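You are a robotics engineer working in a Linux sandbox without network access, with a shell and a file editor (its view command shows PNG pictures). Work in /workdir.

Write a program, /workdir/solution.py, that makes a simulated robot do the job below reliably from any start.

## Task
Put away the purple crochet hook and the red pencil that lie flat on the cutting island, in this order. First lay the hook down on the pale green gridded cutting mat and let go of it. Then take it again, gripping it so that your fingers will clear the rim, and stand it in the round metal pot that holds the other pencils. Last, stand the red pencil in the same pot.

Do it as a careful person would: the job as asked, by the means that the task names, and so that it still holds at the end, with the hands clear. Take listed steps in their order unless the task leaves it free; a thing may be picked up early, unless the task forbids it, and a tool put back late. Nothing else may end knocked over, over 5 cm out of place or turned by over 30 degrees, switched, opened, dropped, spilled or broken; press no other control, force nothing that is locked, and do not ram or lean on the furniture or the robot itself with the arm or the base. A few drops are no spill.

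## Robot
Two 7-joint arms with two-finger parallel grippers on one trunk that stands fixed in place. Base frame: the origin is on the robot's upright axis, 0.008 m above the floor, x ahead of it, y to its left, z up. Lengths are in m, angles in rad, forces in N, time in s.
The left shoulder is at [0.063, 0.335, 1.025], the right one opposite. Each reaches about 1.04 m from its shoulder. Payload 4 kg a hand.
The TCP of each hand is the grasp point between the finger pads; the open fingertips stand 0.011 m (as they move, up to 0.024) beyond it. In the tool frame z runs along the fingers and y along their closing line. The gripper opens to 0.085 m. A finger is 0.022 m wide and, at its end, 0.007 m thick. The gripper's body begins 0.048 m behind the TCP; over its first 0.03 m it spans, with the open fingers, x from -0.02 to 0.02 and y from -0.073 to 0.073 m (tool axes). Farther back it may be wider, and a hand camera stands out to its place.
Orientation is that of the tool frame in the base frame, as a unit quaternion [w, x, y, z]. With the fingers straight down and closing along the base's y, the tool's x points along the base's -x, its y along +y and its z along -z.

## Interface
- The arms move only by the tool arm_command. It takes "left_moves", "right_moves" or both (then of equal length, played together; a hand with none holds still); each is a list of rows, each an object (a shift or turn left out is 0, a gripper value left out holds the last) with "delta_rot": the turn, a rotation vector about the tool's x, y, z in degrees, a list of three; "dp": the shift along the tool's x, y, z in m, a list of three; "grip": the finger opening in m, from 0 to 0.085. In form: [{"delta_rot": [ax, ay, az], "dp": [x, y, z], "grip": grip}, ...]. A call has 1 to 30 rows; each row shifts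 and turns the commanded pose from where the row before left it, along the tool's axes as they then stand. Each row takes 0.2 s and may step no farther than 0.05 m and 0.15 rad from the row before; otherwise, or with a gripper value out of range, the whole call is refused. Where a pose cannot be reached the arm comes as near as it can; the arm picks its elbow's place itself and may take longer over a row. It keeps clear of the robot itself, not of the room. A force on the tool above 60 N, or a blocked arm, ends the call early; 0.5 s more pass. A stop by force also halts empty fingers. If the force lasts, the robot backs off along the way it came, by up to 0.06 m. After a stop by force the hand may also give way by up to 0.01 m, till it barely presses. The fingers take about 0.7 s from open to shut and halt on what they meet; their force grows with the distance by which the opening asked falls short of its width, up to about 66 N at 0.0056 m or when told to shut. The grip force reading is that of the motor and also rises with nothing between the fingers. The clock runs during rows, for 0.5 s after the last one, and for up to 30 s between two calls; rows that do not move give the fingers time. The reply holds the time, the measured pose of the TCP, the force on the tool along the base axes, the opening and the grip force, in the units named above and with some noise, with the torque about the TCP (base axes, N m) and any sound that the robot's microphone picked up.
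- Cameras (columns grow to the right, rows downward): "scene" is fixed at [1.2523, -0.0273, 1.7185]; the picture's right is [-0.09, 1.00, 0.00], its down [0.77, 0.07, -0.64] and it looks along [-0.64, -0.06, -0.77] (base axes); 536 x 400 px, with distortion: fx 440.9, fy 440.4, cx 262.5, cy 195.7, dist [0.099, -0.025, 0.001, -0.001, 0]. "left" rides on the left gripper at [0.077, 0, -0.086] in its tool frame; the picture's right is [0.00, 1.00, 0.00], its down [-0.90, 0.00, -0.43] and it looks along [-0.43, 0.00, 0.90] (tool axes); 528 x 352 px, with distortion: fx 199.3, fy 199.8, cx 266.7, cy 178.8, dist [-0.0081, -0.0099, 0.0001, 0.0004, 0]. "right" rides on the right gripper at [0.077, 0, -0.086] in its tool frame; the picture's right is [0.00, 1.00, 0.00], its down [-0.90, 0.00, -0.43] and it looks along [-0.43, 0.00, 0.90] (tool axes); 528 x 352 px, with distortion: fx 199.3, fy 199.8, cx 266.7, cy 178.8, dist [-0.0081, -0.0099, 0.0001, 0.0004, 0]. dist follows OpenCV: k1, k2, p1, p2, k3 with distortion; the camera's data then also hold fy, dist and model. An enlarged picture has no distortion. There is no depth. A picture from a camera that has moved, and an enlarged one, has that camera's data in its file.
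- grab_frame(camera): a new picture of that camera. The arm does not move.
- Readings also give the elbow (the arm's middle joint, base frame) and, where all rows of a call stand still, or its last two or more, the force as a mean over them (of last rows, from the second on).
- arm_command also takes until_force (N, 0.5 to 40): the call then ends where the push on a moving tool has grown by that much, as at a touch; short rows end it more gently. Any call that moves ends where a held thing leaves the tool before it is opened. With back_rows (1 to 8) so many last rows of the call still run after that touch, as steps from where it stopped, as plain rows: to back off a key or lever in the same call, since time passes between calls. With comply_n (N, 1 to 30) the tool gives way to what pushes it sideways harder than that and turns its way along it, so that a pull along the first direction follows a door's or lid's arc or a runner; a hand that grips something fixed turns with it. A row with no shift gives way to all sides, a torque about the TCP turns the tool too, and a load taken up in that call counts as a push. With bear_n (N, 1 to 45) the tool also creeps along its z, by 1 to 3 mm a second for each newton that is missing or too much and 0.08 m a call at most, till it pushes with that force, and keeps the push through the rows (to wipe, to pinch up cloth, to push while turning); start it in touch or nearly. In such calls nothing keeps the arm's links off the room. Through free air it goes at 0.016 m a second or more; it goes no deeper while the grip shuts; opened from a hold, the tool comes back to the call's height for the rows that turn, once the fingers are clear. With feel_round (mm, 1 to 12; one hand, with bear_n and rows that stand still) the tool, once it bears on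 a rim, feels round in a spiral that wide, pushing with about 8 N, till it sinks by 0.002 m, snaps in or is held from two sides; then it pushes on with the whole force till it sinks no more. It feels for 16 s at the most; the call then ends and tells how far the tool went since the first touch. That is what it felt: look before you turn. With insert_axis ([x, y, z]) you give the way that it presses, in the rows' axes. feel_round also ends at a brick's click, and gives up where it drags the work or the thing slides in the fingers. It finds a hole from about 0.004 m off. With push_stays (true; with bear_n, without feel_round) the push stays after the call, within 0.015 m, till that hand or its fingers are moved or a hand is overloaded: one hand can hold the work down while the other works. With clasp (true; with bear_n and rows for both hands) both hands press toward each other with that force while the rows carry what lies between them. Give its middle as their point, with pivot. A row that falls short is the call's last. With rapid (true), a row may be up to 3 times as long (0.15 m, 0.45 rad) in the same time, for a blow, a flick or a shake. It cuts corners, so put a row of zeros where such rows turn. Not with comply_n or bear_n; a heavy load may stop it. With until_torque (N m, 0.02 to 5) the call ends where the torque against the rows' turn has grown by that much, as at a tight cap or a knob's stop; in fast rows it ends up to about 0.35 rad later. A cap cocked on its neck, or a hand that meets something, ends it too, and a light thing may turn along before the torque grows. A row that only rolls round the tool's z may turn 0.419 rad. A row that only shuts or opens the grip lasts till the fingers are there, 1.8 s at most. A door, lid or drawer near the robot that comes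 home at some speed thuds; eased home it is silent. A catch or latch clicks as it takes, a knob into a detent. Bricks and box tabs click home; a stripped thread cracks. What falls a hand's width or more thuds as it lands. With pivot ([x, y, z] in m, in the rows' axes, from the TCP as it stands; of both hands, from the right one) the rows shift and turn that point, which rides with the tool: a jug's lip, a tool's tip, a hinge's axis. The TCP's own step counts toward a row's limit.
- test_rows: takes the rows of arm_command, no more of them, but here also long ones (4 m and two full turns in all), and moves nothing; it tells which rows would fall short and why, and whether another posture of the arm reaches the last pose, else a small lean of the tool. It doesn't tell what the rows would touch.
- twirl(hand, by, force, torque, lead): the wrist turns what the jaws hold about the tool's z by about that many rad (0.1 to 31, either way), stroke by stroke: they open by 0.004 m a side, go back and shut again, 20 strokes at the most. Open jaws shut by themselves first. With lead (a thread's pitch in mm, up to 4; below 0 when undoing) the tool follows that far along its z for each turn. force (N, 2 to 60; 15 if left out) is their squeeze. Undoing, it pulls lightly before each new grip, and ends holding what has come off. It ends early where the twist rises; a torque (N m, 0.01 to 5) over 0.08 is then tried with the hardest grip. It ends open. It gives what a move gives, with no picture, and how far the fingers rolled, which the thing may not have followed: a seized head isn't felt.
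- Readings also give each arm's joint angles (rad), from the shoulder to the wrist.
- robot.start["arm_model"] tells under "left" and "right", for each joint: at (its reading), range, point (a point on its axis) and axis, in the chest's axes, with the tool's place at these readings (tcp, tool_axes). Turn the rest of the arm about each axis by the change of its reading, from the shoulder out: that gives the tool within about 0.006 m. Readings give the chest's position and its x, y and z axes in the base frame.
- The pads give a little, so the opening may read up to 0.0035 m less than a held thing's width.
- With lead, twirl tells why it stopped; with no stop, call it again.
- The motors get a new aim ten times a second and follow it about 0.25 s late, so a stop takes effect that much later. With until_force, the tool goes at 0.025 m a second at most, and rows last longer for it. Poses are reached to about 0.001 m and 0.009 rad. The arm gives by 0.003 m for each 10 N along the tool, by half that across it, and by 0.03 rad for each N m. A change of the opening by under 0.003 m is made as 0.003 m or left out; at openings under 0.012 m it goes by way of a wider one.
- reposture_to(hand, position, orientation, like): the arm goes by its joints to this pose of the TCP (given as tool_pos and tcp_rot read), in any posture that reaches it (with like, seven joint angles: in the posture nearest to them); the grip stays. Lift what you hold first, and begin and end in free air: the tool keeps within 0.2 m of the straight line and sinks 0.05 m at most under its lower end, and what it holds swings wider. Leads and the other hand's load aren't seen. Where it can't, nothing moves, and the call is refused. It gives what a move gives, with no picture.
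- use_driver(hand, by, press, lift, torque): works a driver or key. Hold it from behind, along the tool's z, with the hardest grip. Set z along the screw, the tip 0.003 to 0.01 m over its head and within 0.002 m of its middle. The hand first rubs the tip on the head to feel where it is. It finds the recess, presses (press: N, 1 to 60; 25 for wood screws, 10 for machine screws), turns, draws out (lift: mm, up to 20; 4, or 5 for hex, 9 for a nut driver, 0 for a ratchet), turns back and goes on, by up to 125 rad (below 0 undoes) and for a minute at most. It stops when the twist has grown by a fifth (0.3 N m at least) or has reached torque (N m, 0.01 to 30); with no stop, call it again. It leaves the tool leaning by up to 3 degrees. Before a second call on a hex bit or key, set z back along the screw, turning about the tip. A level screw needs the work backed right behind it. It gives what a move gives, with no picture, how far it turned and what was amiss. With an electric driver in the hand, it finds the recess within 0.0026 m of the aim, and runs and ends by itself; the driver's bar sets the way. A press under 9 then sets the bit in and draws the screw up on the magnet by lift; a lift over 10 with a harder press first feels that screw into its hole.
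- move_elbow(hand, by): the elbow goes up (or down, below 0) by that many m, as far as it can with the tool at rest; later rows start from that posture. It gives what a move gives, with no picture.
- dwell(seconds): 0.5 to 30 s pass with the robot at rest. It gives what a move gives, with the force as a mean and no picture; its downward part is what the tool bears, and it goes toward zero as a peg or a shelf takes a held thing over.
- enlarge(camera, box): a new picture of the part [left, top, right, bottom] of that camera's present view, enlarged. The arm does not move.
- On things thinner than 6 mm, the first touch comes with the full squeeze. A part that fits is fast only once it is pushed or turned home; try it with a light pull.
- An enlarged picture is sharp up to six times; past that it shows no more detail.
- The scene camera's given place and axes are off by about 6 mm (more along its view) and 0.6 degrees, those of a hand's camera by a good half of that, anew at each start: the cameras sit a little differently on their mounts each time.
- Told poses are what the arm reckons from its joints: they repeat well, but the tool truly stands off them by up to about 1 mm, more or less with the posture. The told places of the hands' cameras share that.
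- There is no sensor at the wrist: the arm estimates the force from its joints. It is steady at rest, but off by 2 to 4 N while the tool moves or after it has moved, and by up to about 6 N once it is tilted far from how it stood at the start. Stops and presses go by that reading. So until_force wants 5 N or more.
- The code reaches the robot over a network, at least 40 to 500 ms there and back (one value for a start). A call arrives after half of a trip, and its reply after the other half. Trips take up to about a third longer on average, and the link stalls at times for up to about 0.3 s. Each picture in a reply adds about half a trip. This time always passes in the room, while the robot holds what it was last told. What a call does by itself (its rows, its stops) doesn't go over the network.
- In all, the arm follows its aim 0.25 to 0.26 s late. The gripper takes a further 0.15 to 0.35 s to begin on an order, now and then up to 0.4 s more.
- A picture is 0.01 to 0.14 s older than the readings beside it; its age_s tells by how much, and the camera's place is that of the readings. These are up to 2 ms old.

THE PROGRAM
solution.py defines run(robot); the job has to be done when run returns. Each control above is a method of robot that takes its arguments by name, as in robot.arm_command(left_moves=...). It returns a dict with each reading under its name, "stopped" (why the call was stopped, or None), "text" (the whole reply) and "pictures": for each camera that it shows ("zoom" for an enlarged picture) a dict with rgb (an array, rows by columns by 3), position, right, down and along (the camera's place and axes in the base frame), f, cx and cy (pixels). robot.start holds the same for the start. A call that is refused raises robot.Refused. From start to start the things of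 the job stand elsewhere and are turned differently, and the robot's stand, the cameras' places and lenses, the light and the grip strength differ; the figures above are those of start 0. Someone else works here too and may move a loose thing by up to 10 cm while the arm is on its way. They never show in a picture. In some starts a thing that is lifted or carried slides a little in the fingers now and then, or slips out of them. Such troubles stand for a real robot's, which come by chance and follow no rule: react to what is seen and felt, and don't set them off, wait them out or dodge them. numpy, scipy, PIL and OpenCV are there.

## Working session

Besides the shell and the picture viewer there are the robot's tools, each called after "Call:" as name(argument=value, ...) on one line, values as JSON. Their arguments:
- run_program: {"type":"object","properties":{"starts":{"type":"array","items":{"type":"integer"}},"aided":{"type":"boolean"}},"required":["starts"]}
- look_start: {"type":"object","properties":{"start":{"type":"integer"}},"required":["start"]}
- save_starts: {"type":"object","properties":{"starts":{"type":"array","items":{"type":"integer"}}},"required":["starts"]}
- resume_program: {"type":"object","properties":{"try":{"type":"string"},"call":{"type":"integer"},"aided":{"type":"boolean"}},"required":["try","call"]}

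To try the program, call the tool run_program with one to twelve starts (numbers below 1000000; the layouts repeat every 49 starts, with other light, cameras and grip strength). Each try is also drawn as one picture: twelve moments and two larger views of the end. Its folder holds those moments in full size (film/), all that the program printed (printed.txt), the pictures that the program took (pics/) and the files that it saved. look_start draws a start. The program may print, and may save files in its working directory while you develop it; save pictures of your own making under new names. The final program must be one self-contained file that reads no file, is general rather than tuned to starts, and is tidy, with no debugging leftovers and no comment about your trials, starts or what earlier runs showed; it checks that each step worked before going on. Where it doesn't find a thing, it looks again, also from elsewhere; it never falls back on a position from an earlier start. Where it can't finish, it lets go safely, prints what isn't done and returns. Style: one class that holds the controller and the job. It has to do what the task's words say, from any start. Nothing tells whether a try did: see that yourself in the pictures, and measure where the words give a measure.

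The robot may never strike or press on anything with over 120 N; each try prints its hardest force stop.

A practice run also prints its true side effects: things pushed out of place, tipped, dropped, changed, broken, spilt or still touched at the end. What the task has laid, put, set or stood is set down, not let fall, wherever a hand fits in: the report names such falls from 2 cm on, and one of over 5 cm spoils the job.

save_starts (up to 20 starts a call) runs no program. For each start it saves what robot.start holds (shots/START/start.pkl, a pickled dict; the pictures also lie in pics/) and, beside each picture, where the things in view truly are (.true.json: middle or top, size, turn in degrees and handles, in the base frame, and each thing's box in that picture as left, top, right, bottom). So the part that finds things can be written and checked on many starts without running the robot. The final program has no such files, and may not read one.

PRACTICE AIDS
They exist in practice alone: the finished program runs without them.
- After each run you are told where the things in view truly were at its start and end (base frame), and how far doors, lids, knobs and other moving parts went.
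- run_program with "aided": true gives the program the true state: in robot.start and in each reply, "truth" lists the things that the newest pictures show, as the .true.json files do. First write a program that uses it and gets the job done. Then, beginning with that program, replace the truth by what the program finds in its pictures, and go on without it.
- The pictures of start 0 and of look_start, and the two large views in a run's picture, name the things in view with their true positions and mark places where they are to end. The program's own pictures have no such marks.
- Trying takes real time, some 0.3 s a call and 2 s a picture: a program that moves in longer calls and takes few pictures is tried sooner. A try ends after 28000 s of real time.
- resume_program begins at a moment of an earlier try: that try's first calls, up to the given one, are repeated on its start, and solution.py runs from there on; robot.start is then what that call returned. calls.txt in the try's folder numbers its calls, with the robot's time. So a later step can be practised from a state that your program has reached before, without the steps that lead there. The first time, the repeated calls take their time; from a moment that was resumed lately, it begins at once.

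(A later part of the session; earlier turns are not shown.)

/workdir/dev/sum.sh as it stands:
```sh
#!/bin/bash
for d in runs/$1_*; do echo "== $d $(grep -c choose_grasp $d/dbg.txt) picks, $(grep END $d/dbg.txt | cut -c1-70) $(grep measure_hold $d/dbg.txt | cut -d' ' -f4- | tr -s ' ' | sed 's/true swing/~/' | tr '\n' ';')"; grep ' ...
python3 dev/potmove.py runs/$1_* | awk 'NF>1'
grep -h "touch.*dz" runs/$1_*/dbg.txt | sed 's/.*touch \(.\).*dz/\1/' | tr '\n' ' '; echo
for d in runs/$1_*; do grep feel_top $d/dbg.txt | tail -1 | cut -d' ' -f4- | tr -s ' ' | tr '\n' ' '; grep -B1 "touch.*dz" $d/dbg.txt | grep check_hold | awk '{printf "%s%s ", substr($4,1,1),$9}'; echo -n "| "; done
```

Call:
run_program(starts=[98,109,108,110,111,112,113,114,115,116,117,118], aided=true)

```text
start 98: the program ran to its end; ended at 412 s after 178 calls; force stops 0; side effects: none; picture: runs/032_start98/film.png
truly, at the start (base frame, m): crochet hook middle [0.707, -0.022, 0.927], turned 167.0 degrees; cutting mat top [0.787, -0.277, 0.925], turned -176.0 degrees; pencil pot top [0.69, 0.158, 0.926], turned -176.0 degrees; pencil middle [0.638, 0.094, 0.926], turned -175.0 degrees; thread tangle middle [0.544, -0.152, 0.929], turned -114.0 degrees; marking chalk middle [0.645, -0.228, 0.929], turned -156.0 degrees; pin box middle [0.538, 0.028, 0.934], turned -176.0 degrees; thimble middle [0.636, -0.347, 0.936], turned -176.0 degrees; thread tangle middle [0.565, -0.411, 0.929], turned -112.0 degrees; pencil middle [0.654, 0.165, 1.012], turned -177.0 degrees; pencil middle [0.656, 0.144, 1.009], turned -177.0 degrees; thread catcher middle [0.561, 0.269, 0.793], turned -176.0 degrees; pencil middle [0.696, 0.196, 1.01], turned -176.0 degrees; pencil middle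 [0.701, 0.12, 1.014], turned -176.0 degrees; pencil pot middle [0.69, 0.158, 0.982], turned -176.0 degrees; near island drawer middle [0.658, -0.174, 0.766], slid to 0.0 (shut 0.0, open 0.312)
truly, at the end (base frame, m): crochet hook middle [0.67, 0.181, 0.997], turned -135.0 degrees; cutting mat top [0.787, -0.277, 0.925], turned -176.0 degrees; pencil pot top [0.69, 0.157, 0.926], turned -176.0 degrees; pencil middle [0.675, 0.133, 1.003], turned 141.0 degrees; thread tangle middle [0.565, -0.411, 0.929], turned -112.0 degrees
truly, parts that move: near island drawer slides from 0 (shut) to 312 (open) mm: 0 at the start, 0 to 0 on the way, 0 at the end

start 109: the program ran to its end; ended at 318 s after 176 calls; force stops 0; side effects: none; picture: runs/032_start109/film.png
truly, at the start (base frame, m): crochet hook middle [0.72, -0.149, 0.932], turned 4.0 degrees; cutting mat top [0.927, 0.028, 0.929], turned -88.0 degrees; pencil middle [0.544, -0.12, 0.93], turned -91.0 degrees; pencil middle [0.47, -0.027, 1.01], turned -93.0 degrees; pencil middle [0.449, -0.051, 1.014], turned -93.0 degrees; pencil middle [0.507, -0.028, 1.022], turned -93.0 degrees; pencil middle [0.525, -0.055, 1.018], turned -93.0 degrees; pencil middle [0.475, -0.097, 1.016], turned -93.0 degrees; pencil pot middle [0.486, -0.062, 0.986], turned -93.0 degrees; pencil middle [0.496, -0.097, 1.013], turned -94.0 degrees; pattern portfolio middle [0.588, 0.245, 0.97], turned -90.0 degrees; pattern portfolio middle [0.587, 0.236, 0.962], turned -78.0 degrees; pattern portfolio middle [0.584, 0.237, 0.951], turned -89.0 degrees; pattern portfolio middle [0.589, 0.227, 0.932], turned -86.0 degrees; pattern portfolio middle [0.596, 0.242, 0.941], turned -78.0 degrees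; thread catcher middle [0.361, -0.177, 0.797], turned -93.0 degrees
truly, at the end (base frame, m): crochet hook middle [0.495, -0.067, 0.992], turned 130.0 degrees; cutting mat top [0.927, 0.028, 0.929], turned -88.0 degrees; pencil middle [0.456, -0.065, 1.008], turned -95.0 degrees; pattern portfolio middle [0.588, 0.245, 0.97], turned -90.0 degrees; pattern portfolio middle [0.587, 0.236, 0.962], turned -78.0 degrees; pattern portfolio middle [0.584, 0.237, 0.951], turned -89.0 degrees; thread catcher middle [0.361, -0.177, 0.797], turned -93.0 degrees
truly, parts that move: near island drawer slides from 0 (shut) to 312 (open) mm: 0 at the start, 0 to 0 on the way, 0 at the end

start 108: the program ran to its end; ended at 332 s after 179 calls; force stops 0; side effects: none; picture: runs/032_start108/film.png
truly, at the start (base frame, m): crochet hook middle [0.61, 0.017, 0.928], turned 91.0 degrees; cutting mat top [0.794, -0.174, 0.925], turned -174.0 degrees; pencil pot top [0.697, 0.29, 0.927], turned -166.0 degrees; pencil middle [0.628, 0.19, 0.927], turned -174.0 degrees; thread tangle middle [0.545, -0.061, 0.93], turned -111.0 degrees; pin box middle [0.53, 0.119, 0.953], turned 6.0 degrees; marking chalk middle [0.649, -0.132, 0.93], turned -154.0 degrees; thimble middle [0.646, -0.251, 0.937], turned -174.0 degrees; pencil middle [0.661, 0.291, 1.013], turned -166.0 degrees; pencil middle [0.667, 0.27, 1.009], turned -166.0 degrees; thread tangle middle [0.578, -0.319, 0.93], turned -109.0 degrees; thread catcher middle [0.542, 0.361, 0.794], turned -174.0 degrees; pencil middle [0.716, 0.255, 1.014], turned -166.0 degrees; pencil middle [0.696, 0.329, 1.01], turned -166.0 degrees; pencil pot middle [0.697, 0.29, 0.983], turned -166.0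 degrees; pencil middle [0.736, 0.281, 1.018], turned -165.0 degrees
truly, at the end (base frame, m): crochet hook middle [0.674, 0.31, 0.998], turned -129.0 degrees; cutting mat top [0.794, -0.174, 0.925], turned -174.0 degrees; pencil pot top [0.698, 0.29, 0.927], turned -166.0 degrees; pencil middle [0.692, 0.257, 1.005], turned 133.0 degrees; thread tangle middle [0.578, -0.319, 0.93], turned -109.0 degrees; pencil middle [0.66, 0.291, 1.013], turned -165.0 degrees; thread catcher middle [0.542, 0.361, 0.794], turned -174.0 degrees
truly, parts that move: near island drawer slides from 0 (shut) to 312 (open) mm: 0 at the start, 0 to 0 on the way, 0 at the end

start 110: the program ran to its end; ended at 294 s after 142 calls; force stops 0; side effects: none; picture: runs/032_start110/film.png
truly, at the start (base frame, m): crochet hook middle [0.718, -0.071, 0.931], turned 11.0 degrees; cutting mat top [0.92, -0.007, 0.928], turned -94.0 degrees; pencil middle [0.532, -0.109, 0.93], turned -92.0 degrees; pencil middle [0.497, -0.015, 1.021], turned -94.0 degrees; pencil middle [0.46, -0.015, 1.009], turned -94.0 degrees; pencil middle [0.439, -0.038, 1.013], turned -94.0 degrees; pencil middle [0.515, -0.043, 1.017], turned -94.0 degrees; pencil pot middle [0.476, -0.049, 0.986], turned -94.0 degrees; pencil middle [0.464, -0.084, 1.016], turned -94.0 degrees; pencil middle [0.485, -0.084, 1.012], turned -94.0 degrees; pattern portfolio middle [0.581, 0.247, 0.962], turned -79.0 degrees; pattern portfolio middle [0.582, 0.256, 0.97], turned -91.0 degrees; pattern portfolio middle [0.578, 0.248, 0.951], turned -90.0 degrees; pattern portfolio middle [0.583, 0.238, 0.932], turned -87.0 degrees; pattern portfolio middle [0.59, 0.253, 0.941], turned -79.0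 degrees; thread catcher middle [0.349, -0.163, 0.797], turned -94.0 degrees
truly, at the end (base frame, m): crochet hook middle [0.498, -0.029, 1.001], turned -50.0 degrees; cutting mat top [0.92, -0.007, 0.928], turned -94.0 degrees; pencil pot top [0.476, -0.049, 0.93], turned -94.0 degrees; pencil middle [0.503, -0.068, 1.008], turned -158.0 degrees; pattern portfolio middle [0.582, 0.256, 0.97], turned -91.0 degrees; pattern portfolio middle [0.581, 0.247, 0.962], turned -79.0 degrees; pattern portfolio middle [0.578, 0.248, 0.951], turned -90.0 degrees; pencil middle [0.464, -0.084, 1.016], turned -94.0 degrees
truly, parts that move: near island drawer slides from 0 (shut) to 312 (open) mm: 0 at the start, 0 to 0 on the way, 0 at the end

start 111: the program ran to its end; ended at 430 s after 229 calls; force stops 0; side effects: none; picture: runs/032_start111/film.png
truly, at the start (base frame, m): crochet hook middle [0.65, -0.06, 0.93], turned 103.0 degrees; cutting mat top [0.749, -0.27, 0.927], turned 178.0 degrees; pencil pot top [0.695, 0.172, 0.928], turned 178.0 degrees; pencil middle [0.637, 0.114, 0.928], turned 179.0 degrees; pin box middle [0.53, 0.058, 0.937], turned 178.0 degrees; pencil middle [0.66, 0.162, 1.011], turned 177.0 degrees; pencil middle [0.66, 0.183, 1.015], turned 178.0 degrees; thread tangle middle [0.519, -0.122, 0.932], turned -120.0 degrees; pencil middle [0.702, 0.134, 1.016], turned 178.0 degrees; thread catcher middle [0.578, 0.296, 0.795], turned 178.0 degrees; pencil pot middle [0.695, 0.172, 0.984], turned 178.0 degrees; pencil middle [0.705, 0.21, 1.012], turned 178.0 degrees; marking chalk middle [0.612, -0.207, 0.931], turned -162.0 degrees; pencil middle [0.729, 0.152, 1.02], turned 178.0 degrees; thread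 tangle middle [0.514, -0.382, 0.932], turned -118.0 degrees; thimble middle [0.592, -0.324, 0.938], turned 178.0 degrees
truly, at the end (base frame, m): crochet hook middle [0.678, 0.197, 1.0], turned -138.0 degrees; cutting mat top [0.749, -0.27, 0.927], turned 178.0 degrees; pencil pot top [0.695, 0.172, 0.928], turned 178.0 degrees; pencil middle [0.673, 0.148, 1.007], turned -165.0 degrees; thread tangle middle [0.514, -0.382, 0.932], turned -118.0 degrees; thimble middle [0.592, -0.324, 0.938], turned 178.0 degrees
truly, parts that move: near island drawer slides from 0 (shut) to 312 (open) mm: 0 at the start, 0 to 0 on the way, 0 at the end

start 112: the program ran to its end; ended at 331 s after 169 calls; force stops 0; side effects: none; picture: runs/032_start112/film.png
truly, at the start (base frame, m): crochet hook middle [0.713, 0.079, 0.942], turned -86.0 degrees; cutting mat top [0.779, -0.208, 0.939], turned -176.0 degrees; pencil middle [0.629, 0.163, 0.941], turned -176.0 degrees; pin box middle [0.529, 0.096, 0.949], turned -176.0 degrees; pencil middle [0.669, 0.226, 1.032], turned 9.0 degrees; thread tangle middle [0.536, -0.084, 0.944], turned -114.0 degrees; thread catcher middle [0.551, 0.338, 0.808], turned -176.0 degrees; pencil middle [0.676, 0.191, 1.02], turned 9.0 degrees; pencil middle [0.692, 0.25, 1.028], turned 9.0 degrees; pencil middle [0.704, 0.175, 1.024], turned 9.0 degrees; pencil pot middle [0.706, 0.213, 0.997], turned 9.0 degrees; pencil middle [0.739, 0.23, 1.023], turned 8.0 degrees; pencil middle [0.743, 0.209, 1.027], turned 9.0 degrees; marking chalk middle [0.637, -0.159, 0.944], turned -156.0 degrees; thread tangle middle [0.558, -0.343, 0.944], turned -112.0 degrees; thimble middle [0.629, -0.278, 0.95], turned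 -176.0 degrees
truly, at the end (base frame, m): crochet hook middle [0.727, 0.191, 1.012], turned -137.0 degrees; cutting mat top [0.779, -0.208, 0.939], turned -176.0 degrees; pencil pot top [0.706, 0.213, 0.941], turned 9.0 degrees; pencil middle [0.719, 0.229, 1.013], turned 120.0 degrees; thread tangle middle [0.558, -0.343, 0.944], turned -112.0 degrees; thread catcher middle [0.551, 0.338, 0.808], turned -176.0 degrees
truly, parts that move: near island drawer slides from 0 (shut) to 312 (open) mm: 0 at the start, 0 to 0 on the way, 0 at the end

start 113: the program ran to its end; ended at 391 s after 184 calls; force stops 0; side effects: none; picture: runs/032_start113/film.png
truly, at the start (base frame, m): crochet hook middle [0.698, 0.032, 0.928], turned -149.0 degrees; cutting mat top [0.764, -0.279, 0.925], turned -179.0 degrees; pencil pot top [0.716, 0.216, 0.926], turned -175.0 degrees; pencil middle [0.634, 0.099, 0.926], turned -179.0 degrees; pin box middle [0.53, 0.037, 0.935], turned -179.0 degrees; thread tangle middle [0.527, -0.143, 0.93], turned -117.0 degrees; thread catcher middle [0.565, 0.278, 0.793], turned -179.0 degrees; pencil middle [0.682, 0.201, 1.009], turned -176.0 degrees; pencil middle [0.679, 0.223, 1.013], turned -175.0 degrees; marking chalk middle [0.624, -0.223, 0.929], turned -159.0 degrees; pencil middle [0.728, 0.179, 1.014], turned -175.0 degrees; pencil middle [0.721, 0.254, 1.01], turned -175.0 degrees; pencil pot middle [0.716, 0.216, 0.982], turned -175.0 degrees; thimble middle [0.61, -0.342, 0.936], turned -179.0 degrees; pencil middle [0.752, 0.2, 1.018], turned -175.0 degrees; thread tangle middle [0.536, -0.403, 0.93], turned -115.0 degrees
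truly, at the end (base frame, m): crochet hook middle [0.695, 0.239, 0.998], turned -130.0 degrees; cutting mat top [0.764, -0.279, 0.925], turned -179.0 degrees; pencil pot top [0.716, 0.216, 0.926], turned -175.0 degrees; pencil middle [0.703, 0.186, 1.005], turned 131.0 degrees; thread tangle middle [0.536, -0.403, 0.93], turned -115.0 degrees; thimble middle [0.61, -0.342, 0.936], turned -179.0 degrees
truly, parts that move: near island drawer slides from 0 (shut) to 312 (open) mm: 0 at the start, 0 to 0 on the way, 0 at the end

start 114: the program ran to its end; ended at 423 s after 227 calls; force stops 0; side effects: none; picture: runs/032_start114/film.png
truly, at the start (base frame, m): crochet hook middle [0.496, 0.071, 0.932], turned -94.0 degrees; cutting mat top [0.886, 0.073, 0.929], turned 85.0 degrees; pencil middle [0.504, -0.062, 0.93], turned -91.0 degrees; pencil middle [0.43, 0.031, 1.01], turned -92.0 degrees; pencil middle [0.435, -0.038, 1.017], turned -93.0 degrees; pencil middle [0.409, 0.007, 1.014], turned -92.0 degrees; pencil middle [0.467, 0.031, 1.022], turned -92.0 degrees; pencil middle [0.457, -0.038, 1.013], turned -93.0 degrees; pencil middle [0.485, 0.004, 1.018], turned -92.0 degrees; pencil pot middle [0.447, -0.003, 0.986], turned -92.0 degrees; pin box middle [0.56, -0.168, 0.939], turned 88.0 degrees; thread catcher middle [0.322, -0.12, 0.797], turned -92.0 degrees; pattern portfolio middle [0.546, 0.303, 0.97], turned -90.0 degrees; pattern portfolio middle [0.545, 0.295, 0.962], turned -78.0 degrees; pattern portfolio middle [0.542, 0.296, 0.951], turned -88.0 degrees; pattern portfolio middle [0.547, 0.286, 0.932], turned -85.0 degrees
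truly, at the end (base frame, m): crochet hook middle [0.422, -0.019, 1.002], turned -150.0 degrees; cutting mat top [0.886, 0.073, 0.929], turned 85.0 degrees; pencil pot top [0.447, -0.003, 0.93], turned -92.0 degrees; pencil middle [0.476, -0.021, 1.009], turned 173.0 degrees; pattern portfolio middle [0.546, 0.303, 0.97], turned -90.0 degrees; pattern portfolio middle [0.545, 0.295, 0.962], turned -78.0 degrees; pattern portfolio middle [0.542, 0.296, 0.951], turned -88.0 degrees; pattern portfolio middle [0.554, 0.301, 0.941], turned -77.0 degrees; pattern portfolio middle [0.547, 0.286, 0.932], turned -85.0 degrees
truly, parts that move: near island drawer slides from 0 (shut) to 312 (open) mm: 0 at the start, 0 to 0 on the way, 0 at the end

start 115: the program ran to its end; ended at 725 s after 359 calls; force stops 0; side effects: none; picture: runs/032_start115/film.png
truly, at the start (base frame, m): crochet hook middle [0.646, -0.146, 0.929], turned 82.0 degrees; cutting mat top [0.899, 0.011, 0.926], turned -95.0 degrees; pencil middle [0.51, -0.084, 0.928], turned -93.0 degrees; pencil middle [0.44, 0.012, 1.008], turned -95.0 degrees; pencil middle [0.476, 0.01, 1.019], turned -95.0 degrees; pencil middle [0.442, -0.057, 1.014], turned -95.0 degrees; pencil middle [0.463, -0.058, 1.01], turned -96.0 degrees; pencil middle [0.418, -0.011, 1.011], turned -95.0 degrees; pencil middle [0.494, -0.017, 1.015], turned -95.0 degrees; pattern portfolio middle [0.566, 0.28, 0.968], turned -92.0 degrees; pattern portfolio middle [0.565, 0.271, 0.96], turned -80.0 degrees; pattern portfolio middle [0.563, 0.272, 0.949], turned -91.0 degrees; pencil pot middle [0.455, -0.023, 0.984], turned -95.0 degrees; pattern portfolio middle [0.567, 0.262, 0.93], turned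 -88.0 degrees; pattern portfolio middle [0.575, 0.277, 0.939], turned -80.0 degrees; pin box middle [0.561, -0.192, 0.936], turned -95.0 degrees
truly, at the end (base frame, m): crochet hook middle [0.431, -0.039, 1.0], turned -48.0 degrees; cutting mat top [0.899, 0.011, 0.926], turned -95.0 degrees; pencil pot top [0.455, -0.023, 0.928], turned -95.0 degrees; pencil middle [0.481, -0.039, 1.006], turned -158.0 degrees; pattern portfolio middle [0.566, 0.28, 0.968], turned -92.0 degrees; pattern portfolio middle [0.565, 0.271, 0.96], turned -80.0 degrees; pattern portfolio middle [0.563, 0.272, 0.949], turned -91.0 degrees; pattern portfolio middle [0.575, 0.277, 0.939], turned -80.0 degrees; pattern portfolio middle [0.567, 0.262, 0.93], turned -88.0 degrees
truly, parts that move: near island drawer slides from 0 (shut) to 312 (open) mm: 0 at the start, 0 to 0 on the way, 0 at the end

start 116: the program ran to its end; ended at 358 s after 169 calls; force stops 0; side effects: none; picture: runs/032_start116/film.png
truly, at the start (base frame, m): crochet hook middle [0.726, -0.061, 0.938], turned 22.0 degrees; cutting mat top [0.754, -0.306, 0.935], turned 176.0 degrees; pencil middle [0.652, 0.081, 0.936], turned 178.0 degrees; thread tangle middle [0.528, -0.151, 0.94], turned -121.0 degrees; marking chalk middle [0.619, -0.239, 0.939], turned -164.0 degrees; thimble middle [0.595, -0.356, 0.946], turned 176.0 degrees; pin box middle [0.545, 0.028, 0.962], turned -4.0 degrees; thread tangle middle [0.517, -0.411, 0.94], turned -119.0 degrees; pencil middle [0.678, 0.15, 1.022], turned 176.0 degrees; pencil middle [0.677, 0.128, 1.019], turned 175.0 degrees; thread catcher middle [0.599, 0.265, 0.803], turned 176.0 degrees; cutting mat middle [0.754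, -0.306, 0.934], turned 176.0 degrees; pencil middle [0.719, 0.099, 1.024], turned 176.0 degrees; near island drawer middle [0.639, -0.187, 0.776], slid to 0.0 (shut 0.0, open 0.312); pencil middle [0.723, 0.175, 1.02], turned 176.0 degrees; pencil pot middle [0.712, 0.137, 0.992], turned 176.0 degrees
truly, at the end (base frame, m): crochet hook middle [0.696, 0.163, 1.008], turned -145.0 degrees; cutting mat top [0.754, -0.306, 0.935], turned 176.0 degrees; pencil pot top [0.712, 0.137, 0.936], turned 176.0 degrees; pencil middle [0.695, 0.11, 1.014], turned 80.0 degrees; thread tangle middle [0.517, -0.411, 0.94], turned -119.0 degrees; thimble middle [0.595, -0.356, 0.946], turned 176.0 degrees
truly, parts that move: near island drawer slides from 0 (shut) to 312 (open) mm: 0 at the start, 0 to 0 on the way, 0 at the end

start 117: the program ran to its end; ended at 299 s after 149 calls; force stops 0; side effects: none; picture: runs/032_start117/film.png
truly, at the start (base frame, m): crochet hook middle [0.629, -0.036, 0.927], turned 2.0 degrees; cutting mat top [0.897, 0.043, 0.924], turned -93.0 degrees; pencil middle [0.511, -0.063, 0.926], turned -93.0 degrees; pencil middle [0.493, 0.032, 1.012], turned 168.0 degrees; pencil middle [0.542, 0.05, 1.009], turned 168.0 degrees; pencil middle [0.49, 0.011, 1.008], turned 168.0 degrees; pencil middle [0.527, -0.024, 1.013], turned 168.0 degrees; pencil middle [0.562, 0.026, 1.006], turned 168.0 degrees; pencil middle [0.556, -0.01, 1.017], turned 169.0 degrees; pin box middle [0.566, -0.171, 0.934], turned -93.0 degrees; pencil pot middle [0.526, 0.015, 0.982], turned 168.0 degrees; pattern portfolio middle [0.555, 0.301, 0.966], turned -90.0 degrees; pattern portfolio middle [0.554, 0.292, 0.958],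 turned -78.0 degrees; pattern portfolio middle [0.552, 0.293, 0.947], turned -89.0 degrees; thread catcher middle [0.329, -0.121, 0.793], turned -93.0 degrees; pattern portfolio middle [0.557, 0.283, 0.928], turned -86.0 degrees
truly, at the end (base frame, m): crochet hook middle [0.513, -0.013, 0.997], turned 155.0 degrees; cutting mat top [0.897, 0.043, 0.924], turned -93.0 degrees; pencil pot top [0.526, 0.015, 0.926], turned 168.0 degrees; pencil middle [0.518, 0.046, 1.004], turned 20.0 degrees; pattern portfolio middle [0.555, 0.301, 0.966], turned -90.0 degrees; pattern portfolio middle [0.554, 0.292, 0.958], turned -78.0 degrees; pattern portfolio middle [0.552, 0.293, 0.947], turned -89.0 degrees; pattern portfolio middle [0.564, 0.298, 0.937], turned -78.0 degrees; pattern portfolio middle [0.557, 0.283, 0.928], turned -86.0 degrees

start 118: the program ran to its end; ended at 289 s after 149 calls; force stops 0; side effects: none; picture: runs/032_start118/film.png
truly, at the start (base frame, m): crochet hook middle [0.575, -0.056, 0.944], turned 101.0 degrees; cutting mat top [0.771, -0.252, 0.941], turned -179.0 degrees; pencil pot top [0.691, 0.186, 0.942], turned -179.0 degrees; pencil middle [0.637, 0.125, 0.942], turned -177.0 degrees; thread tangle middle [0.533, -0.117, 0.946], turned -116.0 degrees; marking chalk middle [0.63, -0.197, 0.945], turned -159.0 degrees; thimble middle [0.617, -0.316, 0.952], turned -179.0 degrees; thread tangle middle [0.544, -0.377, 0.946], turned -114.0 degrees; pin box middle [0.534, 0.063, 0.951], turned 1.0 degrees; pencil middle [0.656, 0.195, 1.029], turned -179.0 degrees; pencil middle [0.657, 0.174, 1.025], turned -180.0 degrees; thread catcher middle [0.567, 0.303, 0.809], turned -179.0 degrees; pencil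 middle [0.701, 0.148, 1.03], turned -179.0 degrees; cutting mat middle [0.771, -0.252, 0.94], turned -179.0 degrees; pencil middle [0.699, 0.224, 1.026], turned -179.0 degrees; pencil pot middle [0.691, 0.186, 0.998], turned -179.0 degrees
truly, at the end (base frame, m): crochet hook middle [0.675, 0.212, 1.014], turned -149.0 degrees; cutting mat top [0.771, -0.253, 0.941], turned -179.0 degrees; pencil pot top [0.691, 0.186, 0.942], turned -179.0 degrees; pencil middle [0.677, 0.158, 1.021], turned 122.0 degrees; thread tangle middle [0.544, -0.377, 0.946], turned -114.0 degrees; thimble middle [0.617, -0.316, 0.952], turned -179.0 degrees
truly, parts that move: near island drawer slides from 0 (shut) to 312 (open) mm: 0 at the start, 0 to 0 on the way, 0 at the end
```

```bash
cd /workdir && dev/sum.sh 032 130; echo; python3 dev/skid.py runs/032_* | sed 's/032_start//'; grep -h plan_entry runs/032_*/dbg.txt | awk '{printf "%s%s ",substr($4,1,1),$6}'
```

```text
== runs/032_start108 5 picks, END 332.3 179 standing {'pencil', 'hook'} cpu 55.478312554 hook True [-0.23 0.5 ] ~ 0.3;pencil True [0.46 0.47] ~ -0.2;
[99 190] MOVED red [0.628, 0.19, 0.927] -174.0 -> [0.61, 0.136, 0.927] -174.0 90 /pick
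[102 196] !! /pick: the grip missed the pencil 
   FINAL hook [-24.  20.  15.] span 0.143 107    FINAL pencil [ -6. -33.  22.] span 0.158 14 
== runs/032_start109 6 picks, END 318.4 176 standing {'hook', 'pencil'} cpu 58.490838333 hook True [1.83 0.46] ~ 2.4;pencil True [-0.69 0.47] ~ -0.7;
[37 78] MOVED crochet hook [0.72, -0.149, 0.932] 4.0 -> [0.708, -0.088, 0.932] 4.0 0 /pick/travel
[39 78] !! /pick/confirm: the hook is not where it was expected None
[163 301] MOVED red [0.502, -0.032, 1.007] -92.0 -> [0.456, -0.065, 1.008] -95.0 18 /inspect_pot/glimpse_pot
[163 301] MOVED red [0.456, -0.065, 1.008] -95.0 -> [0.502, -0.032, 1.007] -92.0 19 /inspect_pot/glimpse_pot
[164 301] MOVED red [0.502, -0.032, 1.007] -92.0 -> [0.456, -0.065, 1.008] -95.0 18 /inspect_pot/travel
[164 301] MOVED red [0.456, -0.065, 1.008] -95.0 -> [0.502, -0.032, 1.007] -92.0 19 /inspect_pot/travel
[165 308] MOVED red [0.502, -0.032, 1.007] -92.0 -> [0.456, -0.065, 1.008] -95.0 18 /inspect_pot/travel
[165 308] MOVED red [0.456, -0.065, 1.008] -95.0 -> [0.502, -0.032, 1.007] -92.0 19 /inspect_pot/travel
[166 309] MOVED red [0.502, -0.032, 1.007] -92.0 -> [0.456, -0.065, 1.008] -95.0 18 /inspect_pot
[166 309] MOVED red [0.456, -0.065, 1.008] -95.0 -> [0.502, -0.032, 1.007] -92.0 19 /inspect_pot
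[167 309] MOVED red [0.502, -0.032, 1.007] -92.0 -> [0.456, -0.065, 1.008] -95.0 18 /inspect_pot
[167 309] MOVED red [0.456, -0.065, 1.008] -95.0 -> [0.502, -0.032, 1.007] -92.0 19 /inspect_pot
[168 311] MOVED red [0.502, -0.032, 1.007] -92.0 -> [0.456, -0.065, 1.008] -95.0 18 /inspect_pot
[168 311] MOVED red [0.456, -0.065, 1.008] -95.0 -> [0.502, -0.032, 1.007] -92.0 19 /inspect_pot
   FINAL hook [ 9. -5.  6.] span 0.125 126    FINAL pencil [16. 30. 21.] span 0.154 19 
== runs/032_start110 4 picks, END 294.2 142 standing {'pencil', 'hook'} cpu 50.872243085 hook True [-0.92 0.5 ] ~ -0.0;pencil True [0.23 0.5 ] ~ 0.0;
   FINAL hook [22. 20. 15.] span 0.142 73    FINAL pencil [ 27. -19.  22.] span 0.158 14 
== runs/032_start111 7 picks, END 429.5 229 standing {'pencil', 'hook'} cpu 65.553658838 hook False [34.38 -0.5 ] ~ -0.7;hook True [2.29 0.42] ~ 3.8;pencil True [0.69 0.49] ~ 0.5;
[39 80] MOVED crochet hook [0.65, -0.06, 0.93] 103.0 -> [0.706, -0.065, 0.93] 102.0 0 /pick/travel
[40 81] MOVED crochet hook [0.706, -0.065, 0.93] 102.0 -> [0.732, -0.069, 0.93] 103.0 0 /pick/travel
[41 81] !! /pick/confirm: the hook is not where it was expected None
[83 147] !! /pick: stopped in row 4 (left hand): the held thing left the tool
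[117 209] !! /stand/lay/travel: stopped in row 28 (left hand): the held thing left the tool
[193 359] untangle reposture [-0.101, -0.185, 0.237, 1.344, -0.258, 1.131, 0.36]
   FINAL hook [-17.  25.  16.] span 0.143 107    FINAL pencil [-22. -24.  23.] span 0.158 15 
== runs/032_start112 5 picks, END 330.5 169 standing {'hook', 'pencil'} cpu 57.365056974 hook True [-0.23 0.5 ] ~ -0.2;pencil True [0.23 0.5 ] ~ 0.3;
[39 80] MOVED crochet hook [0.713, 0.079, 0.942] -86.0 -> [0.687, 0.023, 0.942] -88.0 0 /pick/travel
[40 81] MOVED crochet hook [0.687, 0.023, 0.942] -88.0 -> [0.676, 0.001, 0.942] -89.0 0 /pick/travel
[41 81] !! /pick/confirm: the hook is not where it was expected None
   FINAL hook [ 21. -22.  15.] span 0.143 73    FINAL pencil [13. 16. 16.] span 0.144 29 
== runs/032_start113 6 picks, END 390.8 184 standing {'pencil', 'hook'} cpu 60.151429095 hook True [-0.69 0.5 ] ~ 0.6;pencil True [0.46 0.49] ~ -0.5;
[35 84] MOVED crochet hook [0.698, 0.032, 0.928] -149.0 -> [0.716, -0.031, 0.928] -149.0 0 /pick/travel
[37 85] !! /pick/confirm: the hook is not where it was expected None
   FINAL hook [-21.  23.  16.] span 0.144 106    FINAL pencil [-13. -30.  23.] span 0.157 15 
== runs/032_start114 7 picks, END 423.3 227 standing {'pencil', 'hook'} cpu 66.298888638 hook True [-0.92 0.5 ] ~ -1.0;pencil True [-0. 0.49] ~ 1.2;
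[43 88] !! /lay/travel: stopped in row 13 (right hand): the held thing left the tool
[48 101] untangle reposture [-0.08, -0.185, 0.246, 1.346, -0.251, 1.124, 0.353]
[85 169] MOVED crochet hook [0.754, 0.029, 0.935] 175.0 -> [0.745, 0.09, 0.935] 176.0 0 /pick/travel
[87 170] !! /pick/confirm: the hook is not where it was expected None
[115 217] !! /stand/travel: stopped in row 5 (right hand): the held thing left the tool
[174 324] !! /lay/travel: stopped in row 21 (right hand): the held thing left the tool
   FINAL hook [-25. -16.  16.] span 0.144 90    FINAL pencil [ 29. -18.  23.] span 0.158 13 
== runs/032_start115 13 picks, END 724.4 359 standing {'pencil', 'hook'} cpu 96.240330015 hook True [-0.69 0.49] ~ -0.1;pencil False [31.63 0. ] ~ 0.1;pencil False [34.38 -0.5 ] ~ -0.9;pencil False [34.38 -0.5 ] ~ -0.4;pencil False [34.38 -0.5 ] ~ -0.4;pencil False [34.38 -0.5 ] ~ 0.1;pencil False [34.38 -0.5 ] ~ -0.5;pencil False [34.38 -0.5 ] ~ 0.1;pencil False [34.38 -0.5 ] ~ 0.4;pencil False [34.38 -0.5 ] ~ -0.5;pencil True [0.46 0.42] ~ -0.1;
[110 232] untangle reposture [-0.08, -0.19, 0.246, 1.351, -0.246, 1.117, 0.353]
   FINAL hook [-24. -16.  16.] span 0.144 104    FINAL pencil [ 26. -16.  22.] span 0.157 16 
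== runs/032_start116 5 picks, END 358.2 169 standing {'hook', 'pencil'} cpu 56.196599467 hook True [-3.21 0.5 ] ~ -1.1;hook True [-3.21 0.5 ] ~ -1.9;pencil True [-0. 0.48] ~ 1.5;
[35 82] MOVED crochet hook [0.726, -0.061, 0.938] 22.0 -> [0.751, -0.001, 0.938] 22.0 0 /pick/travel
[36 82] !! /pick/confirm: the hook is not where it was expected None
[85 176] !! /stand: the hook has turned in the fingers 
   FINAL hook [-16.  26.  16.] span 0.143 107    FINAL pencil [-17. -27.  22.] span 0.157 16 
== runs/032_start117 4 picks, END 298.9 149 standing {'hook', 'pencil'} cpu 51.254489242 hook True [-0.46 0.45] ~ 0.6;pencil True [-0.46 0.43] ~ 0.1;
   FINAL hook [-13. -28.  15.] span 0.143 73    FINAL pencil [-8. 31. 22.] span 0.156 16 
== runs/032_start118 4 picks, END 288.9 149 standing {'pencil', 'hook'} cpu 52.207166104 hook True [-0.46 0.43] ~ -0.2;pencil True [0.92 0.45] ~ 0.9;
   FINAL hook [-16.  26.  16.] span 0.144 106    FINAL pencil [-14. -28.  23.] span 0.157 16 
== runs/032_start98 5 picks, END 411.4 178 standing {'pencil', 'hook'} cpu 56.226521166 hook True [-1.15 0.46] ~ 0.0;pencil True [0.92 0.5 ] ~ 0.1;
[60 140] MOVED crochet hook [0.816, -0.139, 0.93] 92.0 -> [0.755, -0.144, 0.93] 92.0 0 /pick/travel
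[61 140] !! /pick/confirm: the hook is not where it was expected (array([ 0.8281, -0.1412,  0.9308, -3.1004,  0.    ]), np.float64
[125 281] !! /lay/travel: the right arm has no way to its goal right hand would fall short: row 10 (row 10: joint 1 at its end (1 
[128 281] !! /lay/travel: the right arm has no way to its goal right hand would fall short: row 8 (row 8: joint 1, 6 at its end (1
[141 325] untangle reposture [-0.098, -0.183, 0.23, 1.342, -0.244, 1.127, 0.346]
   FINAL hook [-20.  24.  15.] span 0.143 107    FINAL pencil [-15. -24.  21.] span 0.154 19 
runs/032_start109 158 /stand pen [ 9. 12.  0.] | 158 /stand pen [ 11.  17. -12.] | 158 /stand pen [18. 10.  1.] | 159 /stand pen [31.  1. -8.] | 159 /stand pen [ 8. -8. -1.] | 160 /stand/touch pen [-1. -4.  1.]
T 2.0 T 0.1 T 1.0 F -3.7 T 0.3 T -1.7 T 1.1 F -4.8 F -1.8 F -3.5 T -1.0 F -3.2 T 0.1 T 0.9 T 1.3 F -2.4 T 0.7 F -2.4 T -0.8 F -3.3 T -0.6 F -2.9 T 2.6 F -1.5 
[-1.1 -0.1 -0.3 -0.3 -0.4] h-0.3 p1.1 | [ 0.5 0.8 0.1 0.1 -0. ] h1.4 p4.1 | [-0.7 -0.8 -0.8 -0.9] h0.2 p3.3 | [-0.2 0.4 0.3 0.5 0.2 0.5] h2.4 p7.8 | [-1.4 -0.2 -1.1 -0.6] h3.1 p5.0 | [-0.1 -0.4 0.5 0.1 -0. ] h2.3 p5.6 | [0.4 0. 0.5 0.7 0.6 0.3] h1.4 p7.2 | [-0.4 -0.6 -0.2 -0.3 -0.3 -0.3 -0.2 -0.4 -0.5 -0.2 -0.2 -0.4 -0.5] h-0.0 p4.5 | [-0.5 0.1 -0.2 0.1] h-0.2 p5.2 | [-0.8 -0.7 -0.5 -0.6] h1.8 p5.2 | [0.2 0.7 0.1 0.6] h0.5 p4.2 | [ 0.3 -0.5 -0.3 0. ] h-1.7 p2.1 | 
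108 c H(-18,14)r23 f0 t101 s145 > H(-18,14)r23 f2 t101 s145 > (-23,20)r30 f0 t107 s143
108 p H(-2,-32)r32 f-1 t15 s158 > H(-2,-31)r31 f1 t15 s158 > (-2,-34)r34 f-1 t15 s158 > (-6,-33)r34 f-1 t14 s158
109 c H(-15,-15)r21 f0 t85 s147 > H(-14,-15)r21 f2 t85 s147 > (-12,-14)r18 f0 t87 s147 > (-9,-11)r14 f0 t90 s146
109 p H(-28,-4)r28 f1 t18 s156 > (-30,-3)r30 f0 t18 s155
110 c H(12,12)r17 f0 t82 s146 > H(12,12)r17 f2 t82 s146 > (22,20)r30 f0 t73 s142
110 p H(27,-12)r30 f-1 t15 s158 > H(27,-12)r30 f1 t15 s158 > (30,-13)r33 f-1 t15 s158 > (27,-19)r33 f-1 t14 s158
111 c H(-7,17)r18 f0 t99 s147 > H(-7,17)r18 f2 t99 s147 > (-17,25)r30 f0 t107 s143
111 p H(-19,-24)r31 f2 t16 s156 > (-23,-23)r33 f0 t15 s158 > (-22,-24)r33 f0 t15 s158
112 c H(16,-15)r22 f-0 t82 s146 > (21,-22)r30 f-0 t73 s143
112 p H(19,12)r22 f-0 t9 s160 > (13,16)r21 f-0 t29 s144
113 c H(-13,18)r22 f0 t101 s146 > (-21,23)r31 f0 t106 s144
113 p H(-11,-30)r32 f0 t15 s157 > (-9,-32)r33 f0 t16 s157 > (-13,-30)r33 f0 t15 s157
114 c H(-15,-14)r21 f0 t88 s147 > H(-15,-14)r21 f3 t88 s146 > (-25,-16)r30 f0 t90 s144
114 p H(28,-9)r29 f7 t15 s157 > H(28,-9)r29 f9 t15 s157 > (33,-13)r35 f0 t14 s158 > (29,-18)r34 f0 t13 s158
115 c H(-21,-13)r25 f0 t101 s146 > H(-21,-13)r25 f2 t101 s146 > (-22,-16)r27 f0 t103 s145 > (-24,-16)r29 f0 t104 s144
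116 c H(-9,17)r19 f0 t100 s146 > H(-9,17)r19 f3 t100 s145 > (-16,26)r31 f0 t107 s143
116 p H(-10,-28)r30 f0 t14 s157 > (-12,-30)r32 f0 t17 s156 > (-17,-27)r32 f0 t16 s157
117 c H(-8,-16)r18 f0 t82 s146 > H(-8,-15)r17 f1 t82 s146 > (-13,-28)r31 f0 t73 s143
117 p H(-8,30)r31 f0 t15 s156 > (-8,31)r32 f0 t16 s156
118 c H(-12,16)r20 f-0 t99 s147 > H(-12,16)r20 f2 t99 s147 > (-16,27)r31 f-0 t106 s144 > (-16,26)r31 f-0 t106 s144
118 p H(-9,-28)r29 f1 t16 s157 > (-9,-31)r32 f-0 t17 s156 > (-14,-28)r31 f-0 t16 s157
98 c H(-13,15)r20 f0 t98 s146 > H(-13,15)r20 f2 t98 s146 > (-20,22)r30 f0 t107 s143
98 p H(-17,-25)r30 f0 t17 s155 > (-15,-24)r28 f0 t19 s154
h20.2 pinf p17.5 h30.9 pinf pinf p47.2 h31.9 pinf p23.0 h19.2 h18.9 pinf p20.4 h25.7 pinf p39.9 hinf h24.3 pinf p7.8 h21.8 h21.8 pinf p18.8 h26.0 pinf p23.6 p19.1 p19.1 p19.1 p19.1 p19.0 p19.1 p19.1 p19.0 p19.1 h18.5 h17.8 pinf p17.9 h24.4 pinf p15.5 h25.4 pinf p16.9 h15.4 pinf pinf pinf p21.4 
```

```bash
cd /workdir; ls; wc -l src/*.py; cat build.sh; grep -n "def " src/*.py
```

```text
__pycache__
build.sh
dev
final_v1.py
pics
runs
shots
solution.py
src
src_old
src_v2
src_v3
src_v4
src_v5
src_v6
start0
view
  171 src/a_head.py
  137 src/b_move.py
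  474 src/c_see.py
  217 src/d_plan.py
  300 src/e_steps.py
 1299 total
#!/bin/bash
cd /workdir
python3 - "$1" <<'PY'
import re,sys
parts=[open('src/'+f).read().strip('\n') for f in ('a_head.py','b_move.py','c_see.py','d_plan.py','e_steps.py')]
s=parts[0]+'\n\n\n'+'\n\n'.join(parts[1:])+'\n'
if sys.argv[1]=='final': s=''.join(l for l in s.splitlines(True) if not l.strip().startswith('self.debug'))
else: s+=open('dev/debug.py').read()
open('solution.py','w').write(s)
PY
python3 -m py_compile solution.py && wc -l solution.py
src/a_head.py:51:    def __init__(self, reason, weight=1):
src/a_head.py:56:def way(heading):
src/a_head.py:61:def bearing(vector):
src/a_head.py:65:def wrap(angle):
src/a_head.py:69:def norm(vector):
src/a_head.py:73:def dot(a, b):
src/a_head.py:77:def excess(value, start, scale):
src/a_head.py:82:def middle(values):
src/a_head.py:87:def tool_axes(angles):
src/a_head.py:96:def tool_pose(tcp, axes):
src/a_head.py:103:def camera_pose(eye, heading, pitch):
src/a_head.py:109:def raised(poses, height):
src/a_head.py:113:def tipping(heading, angle):
src/a_head.py:119:def rod_in_hand(grasp):
src/a_head.py:125:def thickness(grasp):
src/a_head.py:130:def along_rod(place, distances):
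src/a_head.py:136:def project(matrix, points):
src/a_head.py:141:def sample(image, pixels):
src/a_head.py:147:def disc(radius):
src/a_head.py:151:def hand_spheres(opening):
src/b_move.py:6:    def __init__(self, robot):
src/b_move.py:18:    def frame(self, hand, reading=None):
src/b_move.py:24:    def pose(self, hand):
src/b_move.py:27:    def opening(self, hand):
src/b_move.py:30:    def span(self, hand, poses):
src/b_move.py:34:    def unwound(self, hand, poses):
src/b_move.py:40:    def within_reach(self, hand, poses):
src/b_move.py:46:    def rows(self, hand, poses, stride, swing):
src/b_move.py:60:    def follow(self, paths, stride=0.03, **options):
src/b_move.py:72:    def go(self, hand, poses, stride=0.02, **options):
src/b_move.py:88:    def travel(self, hand, goal, opening=None):
src/b_move.py:98:    def untangle(self, hand):
src/b_move.py:107:    def park(self, hand):
src/b_move.py:112:    def go_round(self, hand, goal):
src/b_move.py:122:    def grip(self, hand, opening):
src/b_move.py:126:    def touch(self, hand, height, beyond):
src/c_see.py:4:    def snap(self, camera, box):
src/c_see.py:9:    def view(self, camera, picture, stance):
src/c_see.py:33:    def look_at(self, camera, points):
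src/c_see.py:47:    def block(centre, half, bottom, top):
src/c_see.py:53:    def level_grid(corner, shape, step, height):
src/c_see.py:58:    def read(view, points):
src/c_see.py:64:    def tint(image):
src/c_see.py:68:    def calibrate(self, hand, shots):
src/c_see.py:96:    def stereo(cls, views, heights, shrink):
src/c_see.py:98:        def small(image):
src/c_see.py:101:        def plane(matrix, height):
src/c_see.py:104:        def mismatch(difference):
src/c_see.py:139:    def agreed(clouds, within):
src/c_see.py:148:    def cells(points):
src/c_see.py:153:    def map_heights(self, views):
src/c_see.py:170:    def map_surfaces(self, views, flat):
src/c_see.py:209:    def map_free_top(self, plain):
src/c_see.py:223:    def tidy_relief(self, mosaic):
src/c_see.py:238:    def rim_scores(self, views, corner, shape, step):
src/c_see.py:257:    def find_pot(self, views, near=None):
src/c_see.py:268:    def find_pencils(self, views):
src/c_see.py:291:    def find_shafts(self, views):
src/c_see.py:310:    def find_standing(self, name, views):
src/c_see.py:333:    def likeness(name, tint):
src/c_see.py:340:    def fit_rod(self, name, view, line):
src/c_see.py:382:    def streaks(self, name, view, near):
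src/c_see.py:399:    def without_pot(self, view):
src/c_see.py:407:    def find_rod(self, name, views, near=None):
src/c_see.py:432:    def lift_line(self, rod, line, sights, eyes):
src/c_see.py:448:    def measure_hold(self):
src/c_see.py:469:    def eye(view):
src/c_see.py:472:    def ground(self, point):
src/d_plan.py:4:    def map_gaps(self, without=None):
src/d_plan.py:17:    def gaps(self, points, entering=False):
src/d_plan.py:31:    def spheres(opening, grasp=None):
src/d_plan.py:40:    def cost(self, hand, poses, spheres, room=0.012, least=0.0, floor=-1.0, entering=False):
src/d_plan.py:68:    def carrying_cost(self, grasp, poses):
src/d_plan.py:79:    def plan_route(self, hand, goal, boldness):
src/d_plan.py:108:    def plan_entry(self, grasp):
src/d_plan.py:119:        def poses(which, slant, out):
src/d_plan.py:124:        def rate(stances):
src/d_plan.py:143:    def grasps(name):
src/d_plan.py:159:    def poses_at(grasp, places, rolls):
src/d_plan.py:165:    def rate_places(self, grasp, places, laying):
src/d_plan.py:175:    def find_spots(self, name):
src/d_plan.py:190:    def choose_grasp(self, name):
src/d_plan.py:202:        def outlook():
src/e_steps.py:4:    def survey(self):
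src/e_steps.py:29:    def map_island(self, views):
src/e_steps.py:47:    def set_stems(self, stems):
src/e_steps.py:53:    def look_round(self, place, half, bottom, top):
src/e_steps.py:71:    def glimpse_pot(self):
src/e_steps.py:77:    def inspect_pot(self):
src/e_steps.py:99:    def locate(self, name):
src/e_steps.py:113:    def lose(self, name, near):
src/e_steps.py:120:    def hover(self, hand, pose, *heights):
src/e_steps.py:123:    def check_hold(self):
src/e_steps.py:127:    def feel_top(self, hand):
src/e_steps.py:138:    def confirm(self, hand, name):
src/e_steps.py:152:    def pick(self, name):
src/e_steps.py:174:    def lay(self, spot, roll):
src/e_steps.py:189:    def stand(self, path):
src/e_steps.py:218:    def put_down(self, into_pot):
src/e_steps.py:229:    def recover(self):
src/e_steps.py:240:    def advance(self, name):
src/e_steps.py:255:    def attempt(self, step, *arguments):
src/e_steps.py:266:    def let_go(self):
src/e_steps.py:278:    def put_away(self, name):
src/e_steps.py:287:    def run(self):
src/e_steps.py:299:def run(robot):
```

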